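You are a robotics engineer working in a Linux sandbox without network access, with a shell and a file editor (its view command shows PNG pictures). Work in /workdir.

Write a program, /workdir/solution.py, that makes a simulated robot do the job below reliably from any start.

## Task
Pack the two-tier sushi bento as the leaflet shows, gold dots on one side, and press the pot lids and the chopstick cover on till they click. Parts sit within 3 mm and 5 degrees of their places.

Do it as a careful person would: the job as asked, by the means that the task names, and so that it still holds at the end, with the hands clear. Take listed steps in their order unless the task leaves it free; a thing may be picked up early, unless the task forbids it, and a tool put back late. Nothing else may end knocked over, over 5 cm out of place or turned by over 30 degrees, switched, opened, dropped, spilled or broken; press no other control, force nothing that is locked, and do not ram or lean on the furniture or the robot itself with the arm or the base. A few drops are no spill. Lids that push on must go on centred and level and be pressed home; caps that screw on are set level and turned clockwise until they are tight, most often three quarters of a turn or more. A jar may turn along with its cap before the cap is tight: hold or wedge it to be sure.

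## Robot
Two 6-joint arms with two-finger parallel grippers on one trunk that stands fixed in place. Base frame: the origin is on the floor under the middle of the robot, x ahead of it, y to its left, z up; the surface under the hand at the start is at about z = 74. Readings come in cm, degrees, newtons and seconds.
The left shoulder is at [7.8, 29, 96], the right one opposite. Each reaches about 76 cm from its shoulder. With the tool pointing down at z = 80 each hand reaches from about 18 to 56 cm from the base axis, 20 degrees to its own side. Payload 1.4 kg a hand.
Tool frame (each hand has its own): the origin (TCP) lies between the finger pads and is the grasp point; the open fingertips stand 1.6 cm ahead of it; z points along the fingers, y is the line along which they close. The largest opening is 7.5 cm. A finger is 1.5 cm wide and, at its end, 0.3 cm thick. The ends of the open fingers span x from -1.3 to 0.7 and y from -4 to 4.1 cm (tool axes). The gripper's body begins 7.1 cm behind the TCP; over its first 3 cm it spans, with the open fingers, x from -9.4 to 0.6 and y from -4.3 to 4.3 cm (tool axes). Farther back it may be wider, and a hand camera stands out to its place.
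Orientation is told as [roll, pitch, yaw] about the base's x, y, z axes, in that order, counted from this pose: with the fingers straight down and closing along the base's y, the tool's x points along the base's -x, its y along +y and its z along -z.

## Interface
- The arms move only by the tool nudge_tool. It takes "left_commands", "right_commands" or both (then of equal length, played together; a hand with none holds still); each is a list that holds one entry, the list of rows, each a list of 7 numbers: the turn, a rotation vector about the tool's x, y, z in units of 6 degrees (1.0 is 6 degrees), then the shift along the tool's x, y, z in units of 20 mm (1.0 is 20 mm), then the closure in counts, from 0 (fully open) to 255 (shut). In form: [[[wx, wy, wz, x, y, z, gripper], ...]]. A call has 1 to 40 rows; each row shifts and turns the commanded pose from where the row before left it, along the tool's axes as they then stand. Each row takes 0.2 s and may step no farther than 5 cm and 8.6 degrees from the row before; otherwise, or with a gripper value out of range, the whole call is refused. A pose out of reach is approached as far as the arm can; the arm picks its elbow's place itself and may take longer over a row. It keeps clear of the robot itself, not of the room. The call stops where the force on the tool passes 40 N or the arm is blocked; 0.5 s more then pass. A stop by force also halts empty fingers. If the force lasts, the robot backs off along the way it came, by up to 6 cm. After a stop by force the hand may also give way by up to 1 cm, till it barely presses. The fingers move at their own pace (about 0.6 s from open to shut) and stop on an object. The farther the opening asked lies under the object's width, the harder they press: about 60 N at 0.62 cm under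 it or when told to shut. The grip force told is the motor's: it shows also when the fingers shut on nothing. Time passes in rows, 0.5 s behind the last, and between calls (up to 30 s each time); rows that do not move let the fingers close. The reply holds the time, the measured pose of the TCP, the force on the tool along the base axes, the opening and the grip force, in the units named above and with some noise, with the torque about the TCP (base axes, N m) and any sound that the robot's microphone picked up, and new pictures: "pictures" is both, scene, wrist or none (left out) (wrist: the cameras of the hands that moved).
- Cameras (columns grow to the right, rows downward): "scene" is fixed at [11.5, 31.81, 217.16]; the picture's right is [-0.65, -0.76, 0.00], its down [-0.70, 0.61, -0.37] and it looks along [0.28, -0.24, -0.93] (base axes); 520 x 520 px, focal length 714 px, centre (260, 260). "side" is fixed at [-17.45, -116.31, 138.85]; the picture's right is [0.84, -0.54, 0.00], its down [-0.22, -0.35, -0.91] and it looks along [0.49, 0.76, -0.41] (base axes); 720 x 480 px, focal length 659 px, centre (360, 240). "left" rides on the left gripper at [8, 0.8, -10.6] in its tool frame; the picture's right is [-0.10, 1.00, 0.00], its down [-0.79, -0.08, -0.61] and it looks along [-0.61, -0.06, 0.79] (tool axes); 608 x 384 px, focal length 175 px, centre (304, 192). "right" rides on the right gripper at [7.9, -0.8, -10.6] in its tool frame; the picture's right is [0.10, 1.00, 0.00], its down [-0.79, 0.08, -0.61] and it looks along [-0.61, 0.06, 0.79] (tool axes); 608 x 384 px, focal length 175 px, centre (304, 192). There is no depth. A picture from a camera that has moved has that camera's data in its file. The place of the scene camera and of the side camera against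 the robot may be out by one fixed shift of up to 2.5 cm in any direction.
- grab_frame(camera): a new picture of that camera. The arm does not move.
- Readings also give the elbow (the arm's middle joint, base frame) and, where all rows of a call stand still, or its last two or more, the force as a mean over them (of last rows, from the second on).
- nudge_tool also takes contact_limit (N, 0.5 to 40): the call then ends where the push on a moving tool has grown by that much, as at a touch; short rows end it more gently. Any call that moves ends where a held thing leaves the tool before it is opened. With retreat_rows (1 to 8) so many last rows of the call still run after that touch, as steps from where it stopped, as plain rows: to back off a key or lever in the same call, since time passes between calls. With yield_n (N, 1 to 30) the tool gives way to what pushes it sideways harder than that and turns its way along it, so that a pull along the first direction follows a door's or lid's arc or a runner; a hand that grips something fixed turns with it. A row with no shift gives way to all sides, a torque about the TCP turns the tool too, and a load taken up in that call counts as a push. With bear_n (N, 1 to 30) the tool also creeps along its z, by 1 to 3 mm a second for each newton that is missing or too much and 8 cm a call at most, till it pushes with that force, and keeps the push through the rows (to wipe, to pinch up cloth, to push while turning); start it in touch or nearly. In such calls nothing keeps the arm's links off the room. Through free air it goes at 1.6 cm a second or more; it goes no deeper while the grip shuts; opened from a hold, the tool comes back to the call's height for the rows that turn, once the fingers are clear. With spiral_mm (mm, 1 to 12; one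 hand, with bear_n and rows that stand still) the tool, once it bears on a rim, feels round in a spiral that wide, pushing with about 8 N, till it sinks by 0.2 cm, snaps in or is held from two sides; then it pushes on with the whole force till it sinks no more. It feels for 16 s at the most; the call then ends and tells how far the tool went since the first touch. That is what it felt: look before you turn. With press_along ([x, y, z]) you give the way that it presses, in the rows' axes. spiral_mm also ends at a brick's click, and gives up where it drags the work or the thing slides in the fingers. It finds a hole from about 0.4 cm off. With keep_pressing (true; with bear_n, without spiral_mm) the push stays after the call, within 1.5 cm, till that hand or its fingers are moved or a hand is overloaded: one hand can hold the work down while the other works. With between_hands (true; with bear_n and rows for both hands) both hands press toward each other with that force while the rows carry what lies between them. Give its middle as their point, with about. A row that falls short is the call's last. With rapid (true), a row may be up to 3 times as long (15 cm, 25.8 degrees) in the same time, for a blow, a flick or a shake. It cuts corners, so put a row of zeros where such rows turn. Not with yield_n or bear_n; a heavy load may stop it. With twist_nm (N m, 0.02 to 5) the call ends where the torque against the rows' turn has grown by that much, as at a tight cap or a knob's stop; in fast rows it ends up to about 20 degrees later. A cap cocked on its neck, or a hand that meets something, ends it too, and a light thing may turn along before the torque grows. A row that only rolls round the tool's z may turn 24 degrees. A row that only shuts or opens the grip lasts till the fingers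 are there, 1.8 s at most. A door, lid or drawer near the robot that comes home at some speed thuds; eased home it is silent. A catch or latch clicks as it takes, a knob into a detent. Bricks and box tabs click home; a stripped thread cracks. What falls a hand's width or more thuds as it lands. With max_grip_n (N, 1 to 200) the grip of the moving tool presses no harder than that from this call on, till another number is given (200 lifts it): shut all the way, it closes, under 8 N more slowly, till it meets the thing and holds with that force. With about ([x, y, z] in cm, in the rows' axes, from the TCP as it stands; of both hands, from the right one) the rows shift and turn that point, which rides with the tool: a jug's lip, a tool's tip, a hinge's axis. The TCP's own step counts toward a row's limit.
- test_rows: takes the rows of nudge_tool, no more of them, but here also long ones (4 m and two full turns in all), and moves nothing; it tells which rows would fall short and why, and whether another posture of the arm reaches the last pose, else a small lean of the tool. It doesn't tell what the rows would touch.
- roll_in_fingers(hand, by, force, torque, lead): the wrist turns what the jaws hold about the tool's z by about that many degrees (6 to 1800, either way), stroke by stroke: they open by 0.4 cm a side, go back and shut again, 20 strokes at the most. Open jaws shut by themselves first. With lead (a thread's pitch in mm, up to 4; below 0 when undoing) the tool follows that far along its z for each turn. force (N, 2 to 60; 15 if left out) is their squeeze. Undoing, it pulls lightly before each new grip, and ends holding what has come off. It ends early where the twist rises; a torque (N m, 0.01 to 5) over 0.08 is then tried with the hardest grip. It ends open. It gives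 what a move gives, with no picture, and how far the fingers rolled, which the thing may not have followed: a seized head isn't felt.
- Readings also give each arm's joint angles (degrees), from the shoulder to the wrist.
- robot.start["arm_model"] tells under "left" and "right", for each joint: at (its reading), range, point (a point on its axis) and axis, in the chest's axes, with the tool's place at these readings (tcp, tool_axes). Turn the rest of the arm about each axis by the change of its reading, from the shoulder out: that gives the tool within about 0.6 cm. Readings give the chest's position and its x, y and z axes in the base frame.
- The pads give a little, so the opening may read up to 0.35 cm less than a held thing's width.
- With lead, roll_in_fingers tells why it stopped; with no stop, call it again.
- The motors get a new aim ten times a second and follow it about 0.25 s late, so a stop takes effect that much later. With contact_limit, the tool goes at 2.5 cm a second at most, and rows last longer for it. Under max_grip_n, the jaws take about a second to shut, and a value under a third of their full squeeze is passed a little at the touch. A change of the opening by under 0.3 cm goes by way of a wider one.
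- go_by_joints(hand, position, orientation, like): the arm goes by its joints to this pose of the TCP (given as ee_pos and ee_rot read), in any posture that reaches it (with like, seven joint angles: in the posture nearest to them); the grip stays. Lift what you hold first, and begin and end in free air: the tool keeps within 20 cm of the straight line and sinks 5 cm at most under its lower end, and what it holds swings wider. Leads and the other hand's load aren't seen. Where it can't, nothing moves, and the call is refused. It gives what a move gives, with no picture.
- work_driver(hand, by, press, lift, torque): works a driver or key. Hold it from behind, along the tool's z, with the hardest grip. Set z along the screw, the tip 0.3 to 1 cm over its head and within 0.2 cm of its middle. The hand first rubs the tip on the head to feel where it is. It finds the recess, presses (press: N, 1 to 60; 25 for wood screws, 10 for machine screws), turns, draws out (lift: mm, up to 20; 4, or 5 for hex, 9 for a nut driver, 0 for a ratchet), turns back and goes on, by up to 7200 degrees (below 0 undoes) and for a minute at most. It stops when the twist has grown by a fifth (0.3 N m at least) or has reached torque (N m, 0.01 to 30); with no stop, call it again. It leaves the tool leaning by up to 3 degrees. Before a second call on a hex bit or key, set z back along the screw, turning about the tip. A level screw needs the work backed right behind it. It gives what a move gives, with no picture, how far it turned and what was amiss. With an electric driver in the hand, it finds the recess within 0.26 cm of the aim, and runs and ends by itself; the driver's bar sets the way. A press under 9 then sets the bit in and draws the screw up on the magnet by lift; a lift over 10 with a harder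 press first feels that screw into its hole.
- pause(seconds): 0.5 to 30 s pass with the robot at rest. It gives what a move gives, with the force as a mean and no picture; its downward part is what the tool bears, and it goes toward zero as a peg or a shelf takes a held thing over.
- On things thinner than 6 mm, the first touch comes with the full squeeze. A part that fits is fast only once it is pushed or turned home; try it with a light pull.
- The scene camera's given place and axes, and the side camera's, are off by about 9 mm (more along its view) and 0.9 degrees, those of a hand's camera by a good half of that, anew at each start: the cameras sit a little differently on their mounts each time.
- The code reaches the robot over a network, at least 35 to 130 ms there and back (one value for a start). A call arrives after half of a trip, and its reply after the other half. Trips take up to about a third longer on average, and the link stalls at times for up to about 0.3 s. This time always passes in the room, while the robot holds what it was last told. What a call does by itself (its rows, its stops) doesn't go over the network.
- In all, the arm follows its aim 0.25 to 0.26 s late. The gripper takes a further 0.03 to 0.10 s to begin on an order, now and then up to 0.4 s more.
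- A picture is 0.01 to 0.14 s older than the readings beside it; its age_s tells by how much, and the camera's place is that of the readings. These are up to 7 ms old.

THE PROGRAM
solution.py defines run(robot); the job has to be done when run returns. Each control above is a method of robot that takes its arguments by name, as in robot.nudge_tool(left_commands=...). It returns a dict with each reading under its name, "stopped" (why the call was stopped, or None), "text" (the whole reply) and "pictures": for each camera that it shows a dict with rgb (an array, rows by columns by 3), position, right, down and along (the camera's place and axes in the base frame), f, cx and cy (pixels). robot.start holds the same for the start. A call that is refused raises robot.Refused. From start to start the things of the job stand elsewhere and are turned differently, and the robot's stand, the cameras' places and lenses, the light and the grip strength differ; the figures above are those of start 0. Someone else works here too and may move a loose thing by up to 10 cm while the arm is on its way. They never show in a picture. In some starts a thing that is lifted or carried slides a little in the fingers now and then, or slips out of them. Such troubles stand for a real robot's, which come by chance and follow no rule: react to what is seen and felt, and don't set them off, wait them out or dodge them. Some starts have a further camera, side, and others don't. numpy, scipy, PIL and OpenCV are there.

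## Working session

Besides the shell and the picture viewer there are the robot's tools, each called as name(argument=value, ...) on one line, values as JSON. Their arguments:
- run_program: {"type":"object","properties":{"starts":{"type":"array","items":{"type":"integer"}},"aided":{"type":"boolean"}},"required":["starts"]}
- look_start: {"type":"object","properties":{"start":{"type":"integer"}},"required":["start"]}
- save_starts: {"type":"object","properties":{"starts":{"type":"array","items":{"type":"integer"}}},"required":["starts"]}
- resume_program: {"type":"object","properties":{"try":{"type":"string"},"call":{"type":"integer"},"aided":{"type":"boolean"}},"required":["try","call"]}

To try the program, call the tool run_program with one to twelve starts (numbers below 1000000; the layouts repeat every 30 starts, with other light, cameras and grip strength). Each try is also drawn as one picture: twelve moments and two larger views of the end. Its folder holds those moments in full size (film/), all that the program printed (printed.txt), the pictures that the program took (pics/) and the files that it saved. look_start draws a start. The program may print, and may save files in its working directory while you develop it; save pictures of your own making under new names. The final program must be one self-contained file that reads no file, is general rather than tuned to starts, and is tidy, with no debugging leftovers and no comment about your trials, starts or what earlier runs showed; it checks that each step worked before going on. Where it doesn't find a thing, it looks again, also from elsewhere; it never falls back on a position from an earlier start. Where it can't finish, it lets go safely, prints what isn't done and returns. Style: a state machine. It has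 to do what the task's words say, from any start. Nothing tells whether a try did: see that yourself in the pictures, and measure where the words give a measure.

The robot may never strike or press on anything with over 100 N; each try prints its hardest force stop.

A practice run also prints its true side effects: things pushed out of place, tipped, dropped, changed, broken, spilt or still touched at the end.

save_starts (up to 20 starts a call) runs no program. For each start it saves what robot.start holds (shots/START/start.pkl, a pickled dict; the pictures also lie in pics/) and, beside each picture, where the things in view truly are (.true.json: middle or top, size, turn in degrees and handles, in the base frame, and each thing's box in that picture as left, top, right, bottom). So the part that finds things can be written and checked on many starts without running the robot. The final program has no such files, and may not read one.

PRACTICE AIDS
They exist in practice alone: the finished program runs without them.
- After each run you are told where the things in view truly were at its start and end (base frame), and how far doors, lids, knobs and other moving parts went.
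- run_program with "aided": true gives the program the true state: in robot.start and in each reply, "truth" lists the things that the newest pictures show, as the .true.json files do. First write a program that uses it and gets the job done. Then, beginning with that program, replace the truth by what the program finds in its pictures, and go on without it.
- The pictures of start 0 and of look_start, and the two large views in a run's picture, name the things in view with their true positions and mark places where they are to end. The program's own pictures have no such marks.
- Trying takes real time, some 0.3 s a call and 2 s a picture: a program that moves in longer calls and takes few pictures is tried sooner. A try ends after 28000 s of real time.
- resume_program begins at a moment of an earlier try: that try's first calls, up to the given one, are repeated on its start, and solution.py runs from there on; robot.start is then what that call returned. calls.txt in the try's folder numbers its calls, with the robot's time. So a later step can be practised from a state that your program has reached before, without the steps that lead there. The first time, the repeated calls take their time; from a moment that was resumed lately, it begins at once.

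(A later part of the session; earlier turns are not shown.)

View /workdir/v/a.png

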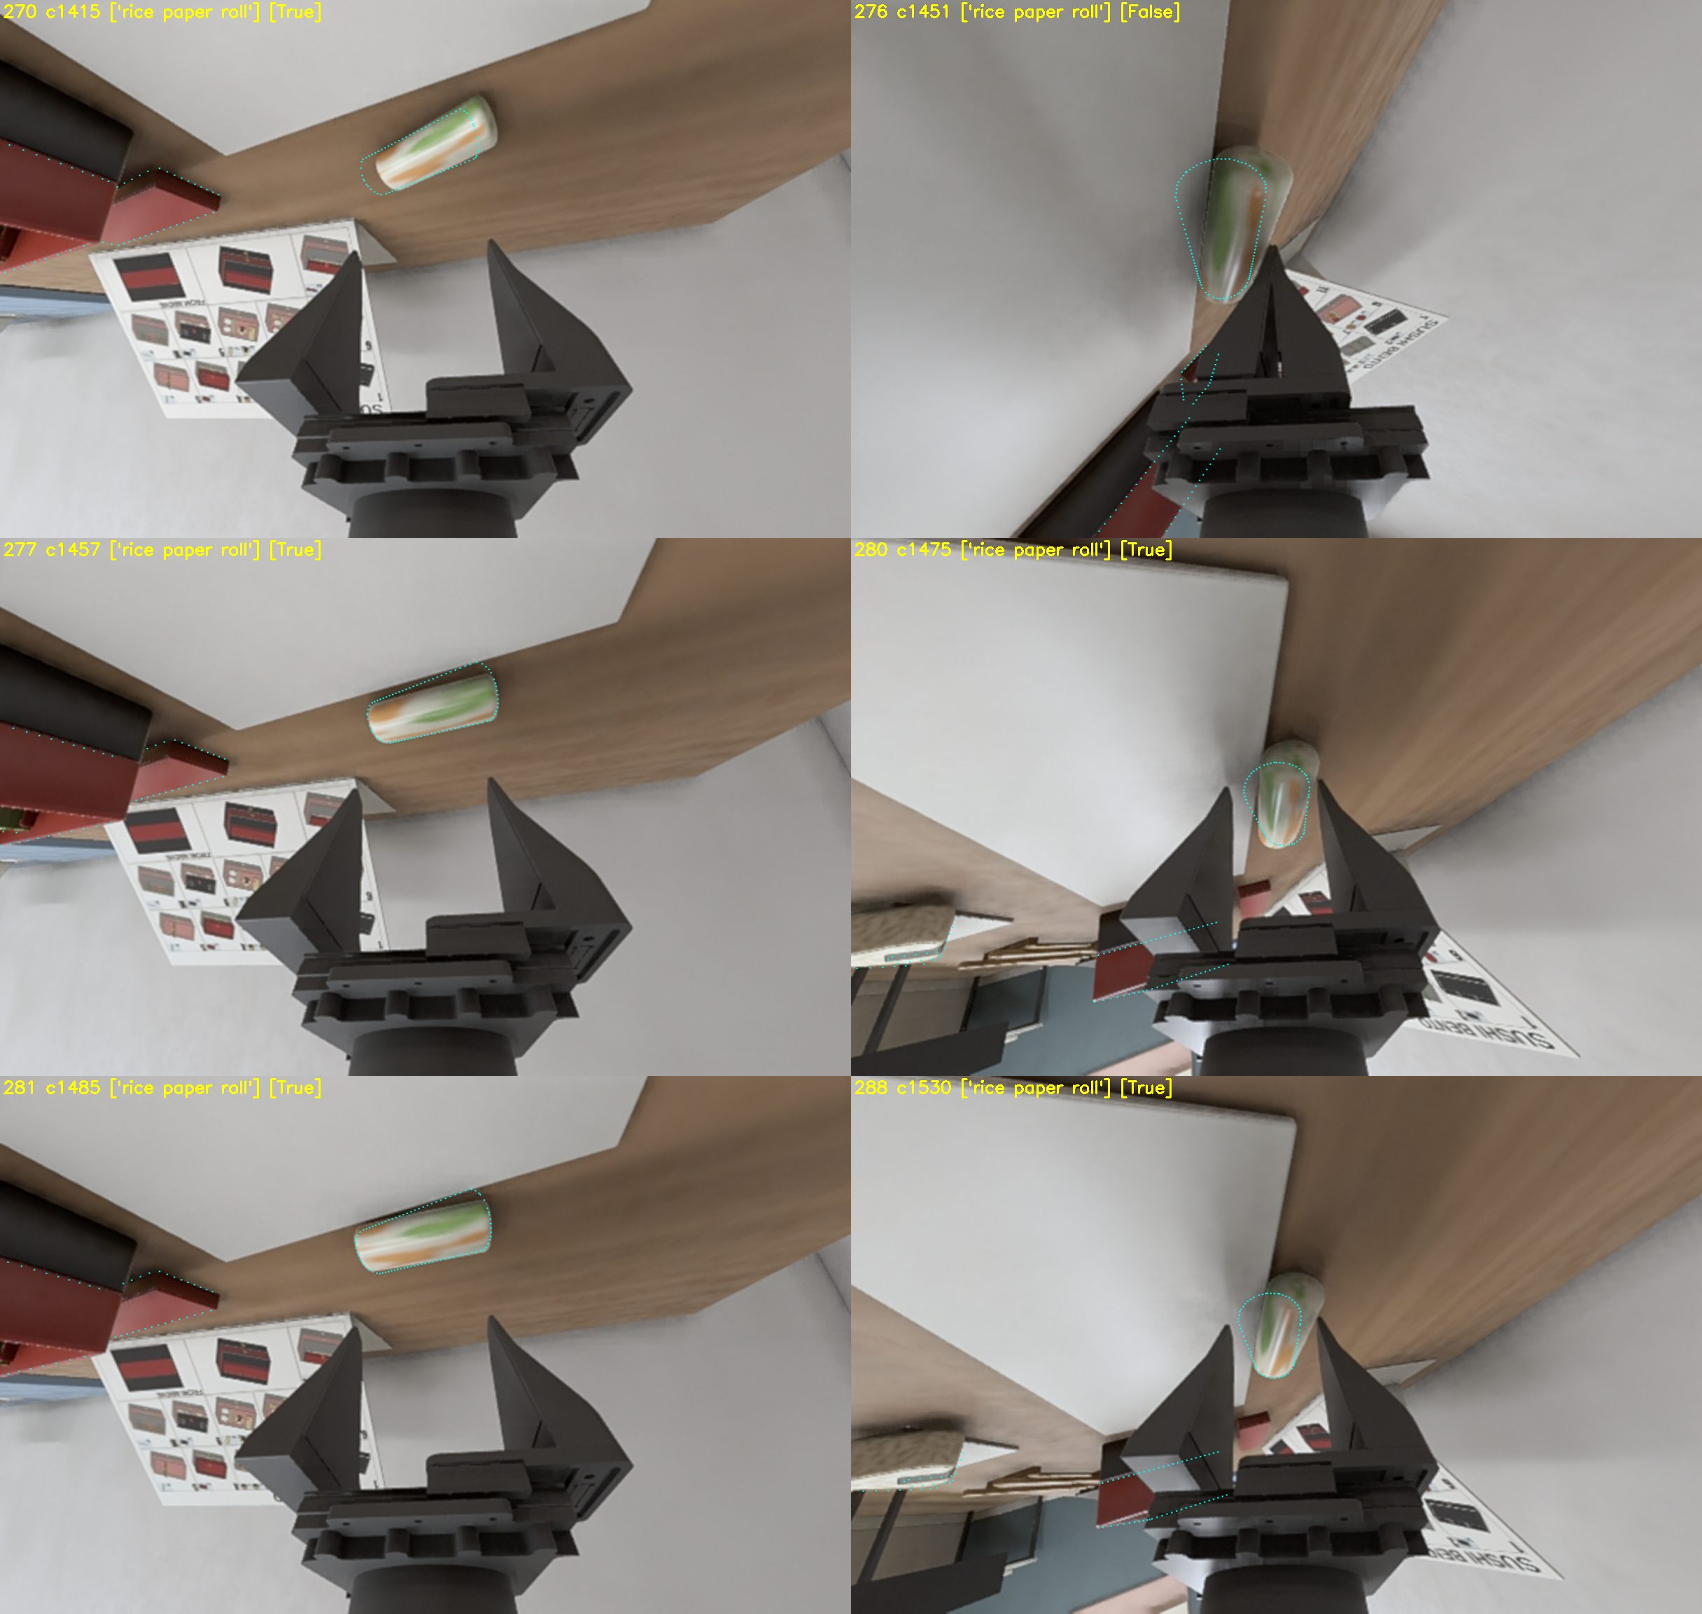

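```bash
cd /workdir && cp -r m bak/m_0700 && wc -l m/*.py && cat m/a_geometry.py m/b_parts.py
```

```text
   245 m/a_geometry.py
   229 m/b_parts.py
   293 m/c_vision.py
   256 m/d_world.py
   210 m/e_arm.py
   156 m/f_sight.py
   502 m/g_space.py
   494 m/h_task.py
  2385 total
"""Packs the two-tier sushi bento as the leaflet shows.

The program keeps a model of the table: every part has a pose with an uncertainty, and so have the
arms' joint errors and the cameras' mounts. Each picture corrects that model through the outlines of
the parts. A state machine takes the leaflet's steps in order; for each one it looks, plans a grasp,
carries the part, aligns it by sight, sets it in and checks the result.

Lengths are in cm and angles in degrees, but for rotation vectors, which are in radians.
"""
import copy
import math
from collections import namedtuple
from enum import Enum, auto
from functools import lru_cache
from heapq import heappop, heappush
from itertools import product

import cv2
import numpy as np
from scipy.spatial import ConvexHull
from scipy.spatial.transform import Rotation

TABLE = 74.0
DEG = math.pi / 180
UP = np.array([0.0, 0.0, 1.0])


# ---------------------------------------------------------------------------------------- poses

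def shift(x=0.0, y=0.0, z=0.0):
    pose = np.eye(4)
    pose[:3, 3] = x, y, z
    return pose


def turn(axis, degrees):
    """The pose that turns about 'x', 'y' or 'z'; an array of angles gives an array of poses."""
    angle = np.radians(degrees)
    i, j = {'x': (1, 2), 'y': (2, 0), 'z': (0, 1)}[axis]
    pose = np.tile(np.eye(4), np.shape(angle) + (1, 1))
    pose[..., i, i] = pose[..., j, j] = np.cos(angle)
    pose[..., j, i] = np.sin(angle)
    pose[..., i, j] = -np.sin(angle)
    return pose


def upright(x, y, z, yaw=0.0):
    return shift(x, y, z) @ turn('z', yaw)


def pose_of(step):
    """The pose of a step: a shift followed by a rotation vector."""
    pose = shift(*step[:3])
    pose[:3, :3] = cv2.Rodrigues(np.array(step[3:], float))[0]
    return pose


def step_of(pose):
    return np.r_[pose[:3, 3], Rotation.from_matrix(pose[:3, :3]).as_rotvec()]


def inverse(pose):
    result = np.zeros_like(pose)
    result[..., :3, :3] = np.swapaxes(pose[..., :3, :3], -1, -2)
    result[..., :3, 3:] = -result[..., :3, :3] @ pose[..., :3, 3:]
    result[..., 3, 3] = 1
    return result


def place(pose, points):
    """Points given in the pose's frame, in the frame that the pose is given in."""
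    return points @ np.swapaxes(pose[..., :3, :3], -1, -2) + pose[..., None, :3, 3]


def adjoint(pose):
    """Carries a small step from the pose's own axes to the outer ones."""
    result = np.zeros((6, 6))
    result[:3, :3] = result[3:, 3:] = pose[:3, :3]
    result[:3, 3:] = np.cross(pose[:3, 3], pose[:3, :3].T).T
    return result


def yaw_of(pose):
    return math.degrees(math.atan2(pose[1, 0] - pose[0, 1], pose[0, 0] + pose[1, 1]))


def lean_of(pose):
    return math.degrees(math.acos(np.clip(pose[2, 2], -1, 1)))


def wrap(angle, period=360):
    return (angle + period / 2) % period - period / 2


def norm(vectors):
    return np.linalg.norm(vectors, axis=-1)


def spread(along, up, lean, yaw):
    """Standard deviations of a pose: sideways, upward, in lean and in yaw."""
    return np.array([along, along, up, lean * DEG, lean * DEG, yaw * DEG])


# ----------------------------------------------------------------------------------- kinematics

DOWN = turn('y', 180)
SHOULDER_OUT, SHOULDER_HEIGHT = 2.0, 96.0
UPPER_ARM, FOREARM, WRIST = 26.4, 25.224, 7.39
HAND = np.array([4.4, 0.0, 16.64])
JOINT_LOW, JOINT_HIGH = np.array([-110, -60, 9, -72, -86, -117]), np.array([110, 116, 150, 100.5, 86, 117])
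JOINT_SPARE = np.array([0, 2, 4, 2, 5, 5])
JOINT_STIFFNESS = np.array([140, 140, 140, 25, 17, 17])  # N cm for each degree
JOINT_FRICTION = np.array([0, 0.4, 0.2, 0.25, 0.15, 0.1])  # degrees by which a moving joint trails


def forward(foot, q):
    """The tool's pose at joint angles q, and the step that a turn of each joint gives."""
    links = [(shift(*foot, SHOULDER_HEIGHT), 'z', q[0]), (shift(SHOULDER_OUT), 'y', q[1]),
             (shift(z=UPPER_ARM), 'y', q[2]), (shift(z=FOREARM), 'y', q[3]),
             (shift(z=WRIST) @ DOWN, 'x', q[4]), (np.eye(4), 'z', q[5])]
    pose, twists = np.eye(4), []
    for link, axis, angle in links:
        pose = pose @ link @ turn(axis, angle)
        direction = pose[:3, 'xyz'.index(axis)]
        twists.append(np.r_[np.cross(pose[:3, 3], direction), direction])
    return pose @ DOWN @ shift(*HAND), np.array(twists).T


def backward(foot, pose):
    """The joint angles for a pose of the tool, or for an array of poses; out of reach, the arm points toward it."""
    wrist = pose[..., :3, 3] - pose[..., :3, :3] @ HAND
    dx, dy = wrist[..., 0] - foot[0], wrist[..., 1] - foot[1]
    azimuth = np.degrees(np.arctan2(dy, dx))
    local = turn('z', -azimuth) @ pose
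    tilt = np.degrees(np.arctan2(local[..., 0, 2], -local[..., 2, 2]))
    side = np.degrees(np.arcsin(np.clip(local[..., 1, 2], -1, 1)))
    rest = turn('x', -side) @ turn('y', tilt) @ local @ DOWN
    spin = np.degrees(np.arctan2(rest[..., 1, 0], rest[..., 0, 0]))
    out = np.hypot(dx, dy) - SHOULDER_OUT - WRIST * np.sin(tilt * DEG)
    up = wrist[..., 2] - SHOULDER_HEIGHT + WRIST * np.cos(tilt * DEG)
    bend = (out ** 2 + up ** 2 - UPPER_ARM ** 2 - FOREARM ** 2) / (2 * UPPER_ARM * FOREARM)
    elbow = np.arccos(np.clip(bend, -1, math.cos(JOINT_LOW[2] * DEG)))
    shoulder = np.arctan2(out, up) - np.arctan2(FOREARM * np.sin(elbow), UPPER_ARM + FOREARM * np.cos(elbow))
    return np.stack([azimuth, shoulder / DEG, elbow / DEG, 180 - tilt - (shoulder + elbow) / DEG, side, spin], -1)


def within_range(q):
    return np.clip(q, JOINT_LOW + JOINT_SPARE * [0, 0.5, 0, 0.5, 0.5, 0.5], JOINT_HIGH - JOINT_SPARE / 2)


def strain(q):
    """How awkward joint angles are: infinite near their limits."""
    stretched = (np.maximum(50 - q[..., 2], 0) / 30) ** 2 + (np.maximum(23 - q[..., 2], 0) / 5) ** 2
    cost = stretched + (q[..., 4] / 45) ** 2 + (q[..., 5] / 110) ** 4
    return np.where(((q > JOINT_LOW + JOINT_SPARE) & (q < JOINT_HIGH - JOINT_SPARE)).all(-1), cost, np.inf)


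# --------------------------------------------------------------------------------------- solids

class Solid:
    """The convex hull of some points."""

    def __init__(self, points):
        hull = ConvexHull(points)
        self.points = hull.points[hull.vertices]
        self.centre = self.points.mean(0)
        self.planes = np.unique(hull.equations.round(5) + 0.0, axis=0)
        edges = [(np.delete(corners, k), face, other)
                 for face, corners in enumerate(hull.simplices) for k, other in enumerate(hull.neighbors[face])
                 if face < other and hull.equations[face, :3] @ hull.equations[other, :3] < 0.99999]
        self.edges = np.array([hull.points[ends] for ends, _, _ in edges])
        self.sides = np.array([hull.equations[[face, other]] for _, face, other in edges])

    def silhouette(self, eye):
        facing = self.sides[..., :3] @ eye + self.sides[..., 3] > 0
        return self.edges[facing[:, 0] != facing[:, 1]]

    def hides(self, eye, points, margin):
        """Which of the points it covers, seen from the eye."""
        start = self.planes[:, :3] @ eye + self.planes[:, 3] - margin
        slope = (points - eye) @ self.planes[:, :3].T
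        crossing = -start / np.where(np.abs(slope) < 1e-9, 1e-9, slope)
        enter = np.where(slope < 0, crossing, 0).max(1)
        return enter < np.where(slope < 0, 1, crossing).min(1).clip(max=1)


class Body:
    """Several solids as one, with points along their edges."""

    def __init__(self, solids):
        edges = np.vstack([solid.edges for solid in solids])
        points = np.vstack([np.linspace(a, b, 2 + int(norm(b - a) / 0.4)) for a, b in edges])
        self.blocks, self.points = solids, points[np.unique((points / 0.15).round(), axis=0, return_index=True)[1]]
        self.corners = np.vstack([solid.points for solid in solids])
        self.planes = np.vstack([solid.planes for solid in solids])
        self.starts = np.cumsum([0] + [len(solid.planes) for solid in solids[:-1]])
        self.low, self.high = self.corners.min(0), self.corners.max(0)

    def distance(self, points, reach):
        """The distance of the nearest point, up to reach; below zero inside."""
        near = points[((points > self.low - reach) & (points < self.high + reach)).all(1)]
        if not len(near):
            return reach
        sides = near @ self.planes[:, :3].T + self.planes[:, 3]
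        return min(reach, np.maximum.reduceat(sides, self.starts, axis=1).min())

    def gap(self, other, relative, reach):
        """The gap, up to reach, to another body that has this pose in the body's frame."""
        corners = place(relative, other.corners)
        if (corners.min(0) > self.high + reach).any() or (corners.max(0) < self.low - reach).any():
            return reach
        return min(self.distance(place(relative, other.points), reach),
                   other.distance(place(inverse(relative), self.points), reach))


def rectangle(length, width, x=0.0, y=0.0):
    return np.array([[-1, -1], [1, -1], [1, 1], [-1, 1]]) * [length / 2, width / 2] + [x, y]


def circle(radius, x=0.0, y=0.0, corners=24):
    angle = np.arange(corners) * 2 * math.pi / corners
    return np.c_[np.cos(angle), np.sin(angle)] * radius * (1 + 3.3 / corners ** 2) + [x, y]


def rounded(polygon, radius, corners=16):
    """A convex polygon grown by a radius."""
    points = (np.asarray(polygon)[:, None] + circle(radius, corners=corners)).reshape(-1, 2)
    return points[ConvexHull(points).vertices]


def layers(*levels):
    """The solid through outlines at several heights."""
    return Solid(np.vstack([np.c_[outline, np.full(len(outline), z)] for outline, z in levels]))


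def prism(outline, bottom, top):
    return layers((outline, bottom), (outline, top))


def box(xs, ys, zs):
    return Solid(np.array([[x, y, z] for x in xs for y in ys for z in zs], float))


def moved(solid, pose):
    return Solid(place(pose, solid.points))


# ---------------------------------------------------------------------------------------- parts

# An outline is a solid whose silhouette shows these colours inside, between two heights; a picture's
# edges may lie off it by about so many pixels. With facing, it shows to that side only.
Outline = namedtuple('Outline', 'solid colours low high bias facing', defaults=(-99, 99, 0.2, None))
# A patch is a piece of a part's ground plan, less a hole, that shows these colours at these
# heights (or, if not wanted, does not).
Patch = namedtuple('Patch', 'colours heights area hole wanted', defaults=(None, True))
# A mark is some points that show these colours, unless the part is turned round; they face this way.
Mark = namedtuple('Mark', 'colours points facing')

WIDEST, FINGERTIP = 7.5, 1.6
# The hand's pitch, and how far it leans aside to keep clear of something as it takes a part.
SLANTS = [(pitch, 0) for pitch in (15, 5, 25, -5, 33, 40, 46, 50, -15, -25, -35)] + [(5, -7), (5, 7), (5, -12), (5, 12)]


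class Grasp(namedtuple('Grasp', 'pose width cost rough lean', defaults=(False, 0))):
    """The tool's pose in the frame of the held part, the part's width there and how unwelcome the grasp
    is. A rough one only serves to bring the part nearer."""

    def reaching(self):
        """The grasp as it is before the fingers shut and right the part."""
        return self._replace(pose=self.pose @ turn('x', self.lean))

    def basis(self, part):
        """The pose of a part that the grasp goes by: a rough one takes a leaning part as if it stood level."""
        pose, half = part.world(), part.kind.height / 2
        return upright(*(pose @ shift(z=half))[:3, 3], yaw_of(pose)) @ shift(z=-half) if self.rough else pose


def pinches(width, headings, points, cost=0.0):
    """The grasps with the fingertips 1 cm past one of the points, the first of which is the best. The
    hand's heading is across the line along which it closes."""
    return [Grasp(upright(*point, heading) @ turn('y', -pitch) @ DOWN @ shift(z=1 - FINGERTIP), width,
                  cost + 0.08 * math.dist(point, points[0]) ** 2 + ((pitch - 12) / 28) ** 2 + abs(lean), False, lean)
            for point in points for heading in headings for pitch, lean in SLANTS]


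def stretch(width, tips, pitch, cost, spin=0, swivel=0):
    """A rough grasp with the hand held low and its fingertips at this point, for the end of the arm's reach."""
    pose = shift(*tips) @ turn('y', -pitch) @ turn('z', spin) @ turn('y', swivel) @ DOWN @ shift(z=-FINGERTIP)
    return Grasp(pose, width, cost, True)


def round_grasps(width, height):
    far = [(0.5, 1.15, 52, 3), (0.4, 1.6, 55, 4)]
    return pinches(width, [0], [(0, 0, height)]) + [stretch(width, (x, 0, z), pitch, cost) for x, z, pitch, cost in far]


class Kind:
    """What a part looks like and how it is held. Its origin is the middle of its underside; period is
    the turn that leaves it as it was, 0 for a round part; squeeze is the grip force for it. The fingertips
    can drag it by the spots on its top; for a small part, their x counts away from the arm."""

    def __init__(self, name, period, blocks, outlines, patches, grasps=(), squeeze=15, mark=None, spots=()):
        self.name, self.period, self.blocks, self.outlines, self.patches = name, period, blocks, outlines, patches
        self.grasps, self.squeeze, self.mark, self.spots = sorted(grasps, key=lambda grasp: grasp.cost), squeeze, mark, spots
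        self.body = Body(blocks)
        self.hull = Body([Solid(self.body.corners)])
        self.plan = self.body.corners[ConvexHull(self.body.corners[:, :2]).vertices, :2]
        self.radius, self.height = norm(self.plan).max(), self.body.high[2]
        self.large = self.radius > 9 and np.ptp(self.plan[:, 1]) > 3
        self.turns = turn('z', np.arange(0, 360, period or 15))


def nearest_turn(period, seat, pose):
    """The seat, turned by whole periods to be as near as may be to the pose."""
    angle = yaw_of(inverse(seat) @ pose)
    return seat @ turn('z', angle - wrap(angle, period) if period else angle)


BLACK, RED, WOOD = ('black', 'glare'), ('red', 'pink'), ('table', 'bamboo', 'rice')
RICE, WRAP = ('rice', 'cream', 'bamboo', 'white'), ('cream', 'rice', 'bamboo', 'carrot', 'avocado')
TIER_PLAN = rounded(rectangle(19.8, 13.3), 0.1, 8)
WALL, FLOOR, FOOT, TIER_HEIGHT = 0.25, 0.4, 0.6, 4.2
SLOT_X, CELL_X, ROW_Y = 3.25, 6.5, 2.8
PLATE_TOP, CRADLE_BED, CRADLE_Y = 1.0, 1.65, 1.15


def plain(colours, plan, heights):
    """The patches of a part of one colour."""
    return [Patch(colours, heights, plan), Patch(colours, heights, rounded(plan, 1.2), rounded(plan, 0.2), False)]


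def tier_kind(name, colours, base, slots):
    top, middle = base + TIER_HEIGHT, base + TIER_HEIGHT / 2 + 0.05
    blocks = [prism(rectangle(20, WALL, y=side * (6.75 - WALL / 2)), base, top) for side in (-1, 1)]
    blocks += [prism(rectangle(WALL, 13.5, x=side * (10 - WALL / 2)), base, top) for side in (-1, 1)]
    blocks.append(prism(rectangle(19.3, 12.8), 0, base + FLOOR))
    blocks += [prism(rectangle(0.9, 0.6, x, y), base, base + 3.2) for x in slots for y in (-6.25, 6.25)]
    side = shift(0, -6.75, middle) @ turn('x', 90)
    outlines = [Outline(prism(rounded(rectangle(19.7, 13.2), 0.1, 8), base, top - 0.08), colours, top - 0.15),
                Outline(moved(prism(circle(0.87), 0, 0.06), side), ('gold',), facing=side[:3, 2])]
    if colours is RED:
        outlines.append(Outline(prism(rounded(rectangle(19.5, 13.0), 0.15, 8), base, top), RED, high=base + 0.1, bias=1.0))
    grasps = []
    for sign in (-1, 1):
        grasps += pinches(WALL, (0, 180), [(x, sign * 6.62, top - 1) for x in (0, -2, 2, -5, 5, -7, 7)])
        grasps += pinches(WALL, (90, 270), [(sign * 9.87, y, top - 1) for y in (0, -2, 2, -4, 4)], 0.5)
    dot = Mark(('gold',), place(side, np.c_[circle(0.4, corners=8), np.zeros(8)]), side[:3, 2])
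    return Kind(name, 360, blocks, outlines, plain(colours, TIER_PLAN, (base, top)), grasps, 45, dot)


def lid_kind():
    plate = prism(TIER_PLAN, FOOT, PLATE_TOP)
    blocks = [plate, prism(rectangle(19.3, 12.8), 0, FOOT)]
    for side in (-1, 1):
        blocks.append(prism(rectangle(0.3, 4.0, x=side * 8.9), PLATE_TOP, 2.5))
        blocks += [prism(rectangle(1.4, width, side * 6.0, y), PLATE_TOP, 2.5)
                   for y, width in ((-1.85, 0.3), (0, 1.2), (1.85, 0.3))]
    grasps = pinches(4.0, [180], [(6.0, 0, 2.2)]) + pinches(0.3, (90, 270), [(8.9, 0, 2.2)], 0.5)
    return Kind('lid', 180, blocks, [Outline(plate, BLACK, PLATE_TOP - 0.1)], plain(BLACK, TIER_PLAN, (PLATE_TOP,)),
                grasps, 45)


def cover_kind():
    plan = rectangle(19, 4.7)
    body = prism(plan, 0, 1.8)
    grasps = pinches(4.7, [0], [(x, 0, 1.5) for x in (0, -2, 2, -4, 4, -6, 6)])
    outlines = [Outline(body, RED, 1.7), Outline(body, RED, high=0.1, bias=0.7)]
    return Kind('chopstick cover', 180, [body], outlines, plain(RED, plan, (0, 1.8)), grasps, 25,
                spots=[(x, y, 1.8) for y in (0, 1.3, -1.3) for x in (-8.4, 8.4)])


def divider_kind():
    plan = rectangle(12.5, 0.3)
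    body = prism(plan, 0, 3.1)
    patches = [Patch(('green',), (1.3, 2.7), plan)]
    grasps = pinches(0.3, [0], [(x, 0, 2.4) for x in (0, -2, 2, -4, 4)])
    return Kind('divider', 180, [body], [Outline(body, ('green',))], patches, grasps, 45)


def maki_kind(filling):
    outlines = [Outline(prism(circle(1.7), 2.64, 2.65), RICE), Outline(prism(circle(1.8), 0, 2.6), ('nori',), high=2.4)]
    patches = [Patch((filling,), (2.6,), circle(0.45)), Patch(RICE, (2.6,), circle(1.5), circle(0.95))]
    return Kind(filling + ' maki', 0, [prism(circle(1.8, corners=12), 0, 2.6)], outlines, patches,
                round_grasps(3.6, 1.8), 8, spots=[(x, 0, 2.6) for x in (1.3, 0.8, 0.3, -0.2)])


def roll_kind():
    section = circle(1, corners=16) * [1.68, 1.48]
    levels = [(section * scale, side * y) for side in (-1, 1) for y, scale in ((4.2, 1), (4.5, 0.8))]
    body = moved(layers(*levels), shift(z=1.5) @ turn('x', 90))
    grasps = pinches(3.4, [90], [(0, y, 1.6) for y in (0, -1.5, 1.5, -3, 3)])
    for pitch, past, cost in ((20, 0.7, 2), (33, 0.4, 3), (44, 0.12, 5), (53, -0.1, 8)):
        grasps += [stretch(3.3, (past * math.sin(pitch * DEG), y, 1.5 - past * math.cos(pitch * DEG)), pitch,
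                           cost + abs(y) / 2 + abs(swivel) / 30, spin, swivel)
                   for y in (0, -2, 2) for spin in (-90, 90) for swivel in (0, -15, 15)]
    return Kind('rice paper roll', 180, [body], [Outline(body, WRAP)], plain(WRAP, rectangle(3.0, 8.6), (1.8,)),
                grasps, 8, spots=[(x, 0, 3.0) for x in (1.6, 0.8, 0.2)])


def ball_kind():
    corners = [[-1.6, -1.5], [1.6, -1.5], [0, 1.5]]
    plan, face, band = rounded(corners, 0.9), rounded(corners, 0.65), rectangle(1.8, 2.0, y=-1.4)
    body = layers((face, 0), (plan, 0.3), (plan, 2.3), (face, 2.6))
    outlines = [Outline(body, ('rice', 'cream'), 0.5), Outline(prism(band, 2.6, 2.62), ('nori', 'black'))]
    patches = [Patch(RICE, (2.6,), face, rounded(band, 0.2)), Patch(('nori', 'black'), (2.6,), rectangle(1.4, 1.5, y=-1.3))]
    grasps = pinches(4.8, (0, 180), [(0, 0, 1.8)])
    for side in (-1, 1):
        grasps += pinches(4.65, (side * 62, side * 62 + 180), [(side * 0.35, -0.84, 1.8)], 0.5)
    return Kind('rice ball', 360, [prism(rounded(corners, 0.9, 8), 0, 2.6)], outlines, patches, grasps, 8,
                spots=[(0.3, 0, 2.6)])


def chopstick_kind():
    plan = np.array([[-8.5, -0.3], [5.6, -0.3], [8.5, -0.13], [8.5, 0.13], [5.6, 0.3], [-8.5, 0.3]])
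    grasps = [grasp for z, cost in ((0.95, 0), (1.3, 1.5))
              for grasp in pinches(0.6, (0, 180), [(x, 0, z) for x in (0, -1, 1)], cost)]
    return Kind('chopstick', 360, [prism(plan, 0, 0.6)], [Outline(prism(plan, 0.59, 0.6), WOOD)],
                plain(WOOD, plan, (0.6,)), grasps, 20)


def pot_kind(name, side, top):
    """The sauce is glossy, so that its colour is sure only from above."""
    plan = circle(1.68)
    outlines = [Outline(prism(plan, 0, 2.2), side, high=2.1), Outline(prism(circle(1.64), 2.18, 2.19), (), bias=0.4)]
    return Kind(name, 0, [prism(circle(1.68, corners=12), 0, 2.2)], outlines, plain(top, plan, (2.2,)),
                round_grasps(3.36, 1.9), spots=[(2.2, 0, 2.2)])


def pot_lid_kind():
    plan = circle(1.95)
    return Kind('pot lid', 0, [prism(circle(1.95, corners=12), 0, 1.1)], [Outline(prism(plan, 0, 1.1), ('white',), 0.5)],
                plain(('white',), plan, (1.1,)), pinches(3.9, [0], [(0, 0, 1.3)]), 25, spots=[(x, 0, 1.1) for x in (0.8, 0, -0.6)])


def leaflet_kind():
    """The leaflet leans back on a prop; only its margins are plain white."""
    def strip(colours, length, width, x, up, wanted=True):
        return Patch(colours, (max(up, 0) * 0.866,), rectangle(length, width, x, up * 0.5 - 7.5), None, wanted)

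    body = Solid(np.array([[x, y, z] for x in (-21.3, 21.3) for y, z in ((-7.5, 0), (7.5, 26.5), (9, 0))]))
    patches = [strip(('white',), 41, 0.5, 0, up) for up in (0.8, 29.2)] + [strip(('white',), 41, 1.0, 0, -2.5, False)]
    patches += [strip(('white',), 1.5, 2.0, x, 4, False) for x in (-23, 23)]
    return Kind('leaflet', 360, [body], [], patches)


BLACK_TIER = tier_kind('black tier', BLACK, 0, (-SLOT_X, SLOT_X))
RED_TIER = tier_kind('red tier', RED, FOOT, (SLOT_X,))
LID, COVER, DIVIDER, CHOPSTICK, LEAFLET = lid_kind(), cover_kind(), divider_kind(), chopstick_kind(), leaflet_kind()
MAKI = {filling: maki_kind(filling) for filling in ('carrot', 'avocado', 'cabbage')}
ROLL, BALL, POT_LID = roll_kind(), ball_kind(), pot_lid_kind()
CHILLI_POT = pot_kind('chilli pot', ('chilli',), RED + ('chilli',))
PEANUT_POT = pot_kind('peanut pot', ('gold',), ('gold',))


# ------------------------------------------------------------------------------------- the hand

# The edges of a finger as its camera sees them, with y counted outward from the gripping face.
FINGER_BACK = np.array([[0.6, 0.26, 1.62], [0.61, 0.75, -1.19], [0.62, 2.2, -4.66]])
FINGER_FACE = np.array([[0.05, 0.02, 1.52], [-0.52, 0.04, 1.52], [-1.75, 0.02, 0.08], [-4.48, 0.21, -2.88]])


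@lru_cache(maxsize=None)
def hand_body(opening):
    """The fingers, the gripper, the wrist and the camera, in the tool's frame."""
    sections = [(-0.55, 0.27, 1.6), (-2.9, 0.75, -1.2), (-6.0, 2.2, -4.7), (-8.0, 2.6, -7.0)]
    blocks = []
    for side in (-1, 1):
        levels = [(rectangle(0.6 - x, thick, (0.6 + x) / 2, side * (opening + thick) / 2), z) for x, thick, z in sections]
        blocks += [layers(*levels[:2]), layers(*levels[1:])]
    half = max(4.3, opening / 2 + 2.6)
    blocks += [box((-9.4, 0.9), (-half, half), (-10.1, -6.9)), prism(circle(3.5, -4.4, corners=6), -17, -10),
               prism(circle(6.5, -4.4, corners=6), -27, -16),
               layers((rectangle(1.6, 4.0, 8.3), -9.9), (rectangle(3.4, 4.0, 8.7), -11.3), (rectangle(11, 4.0, 4.5), -13.6))]
    return Body(blocks)
```

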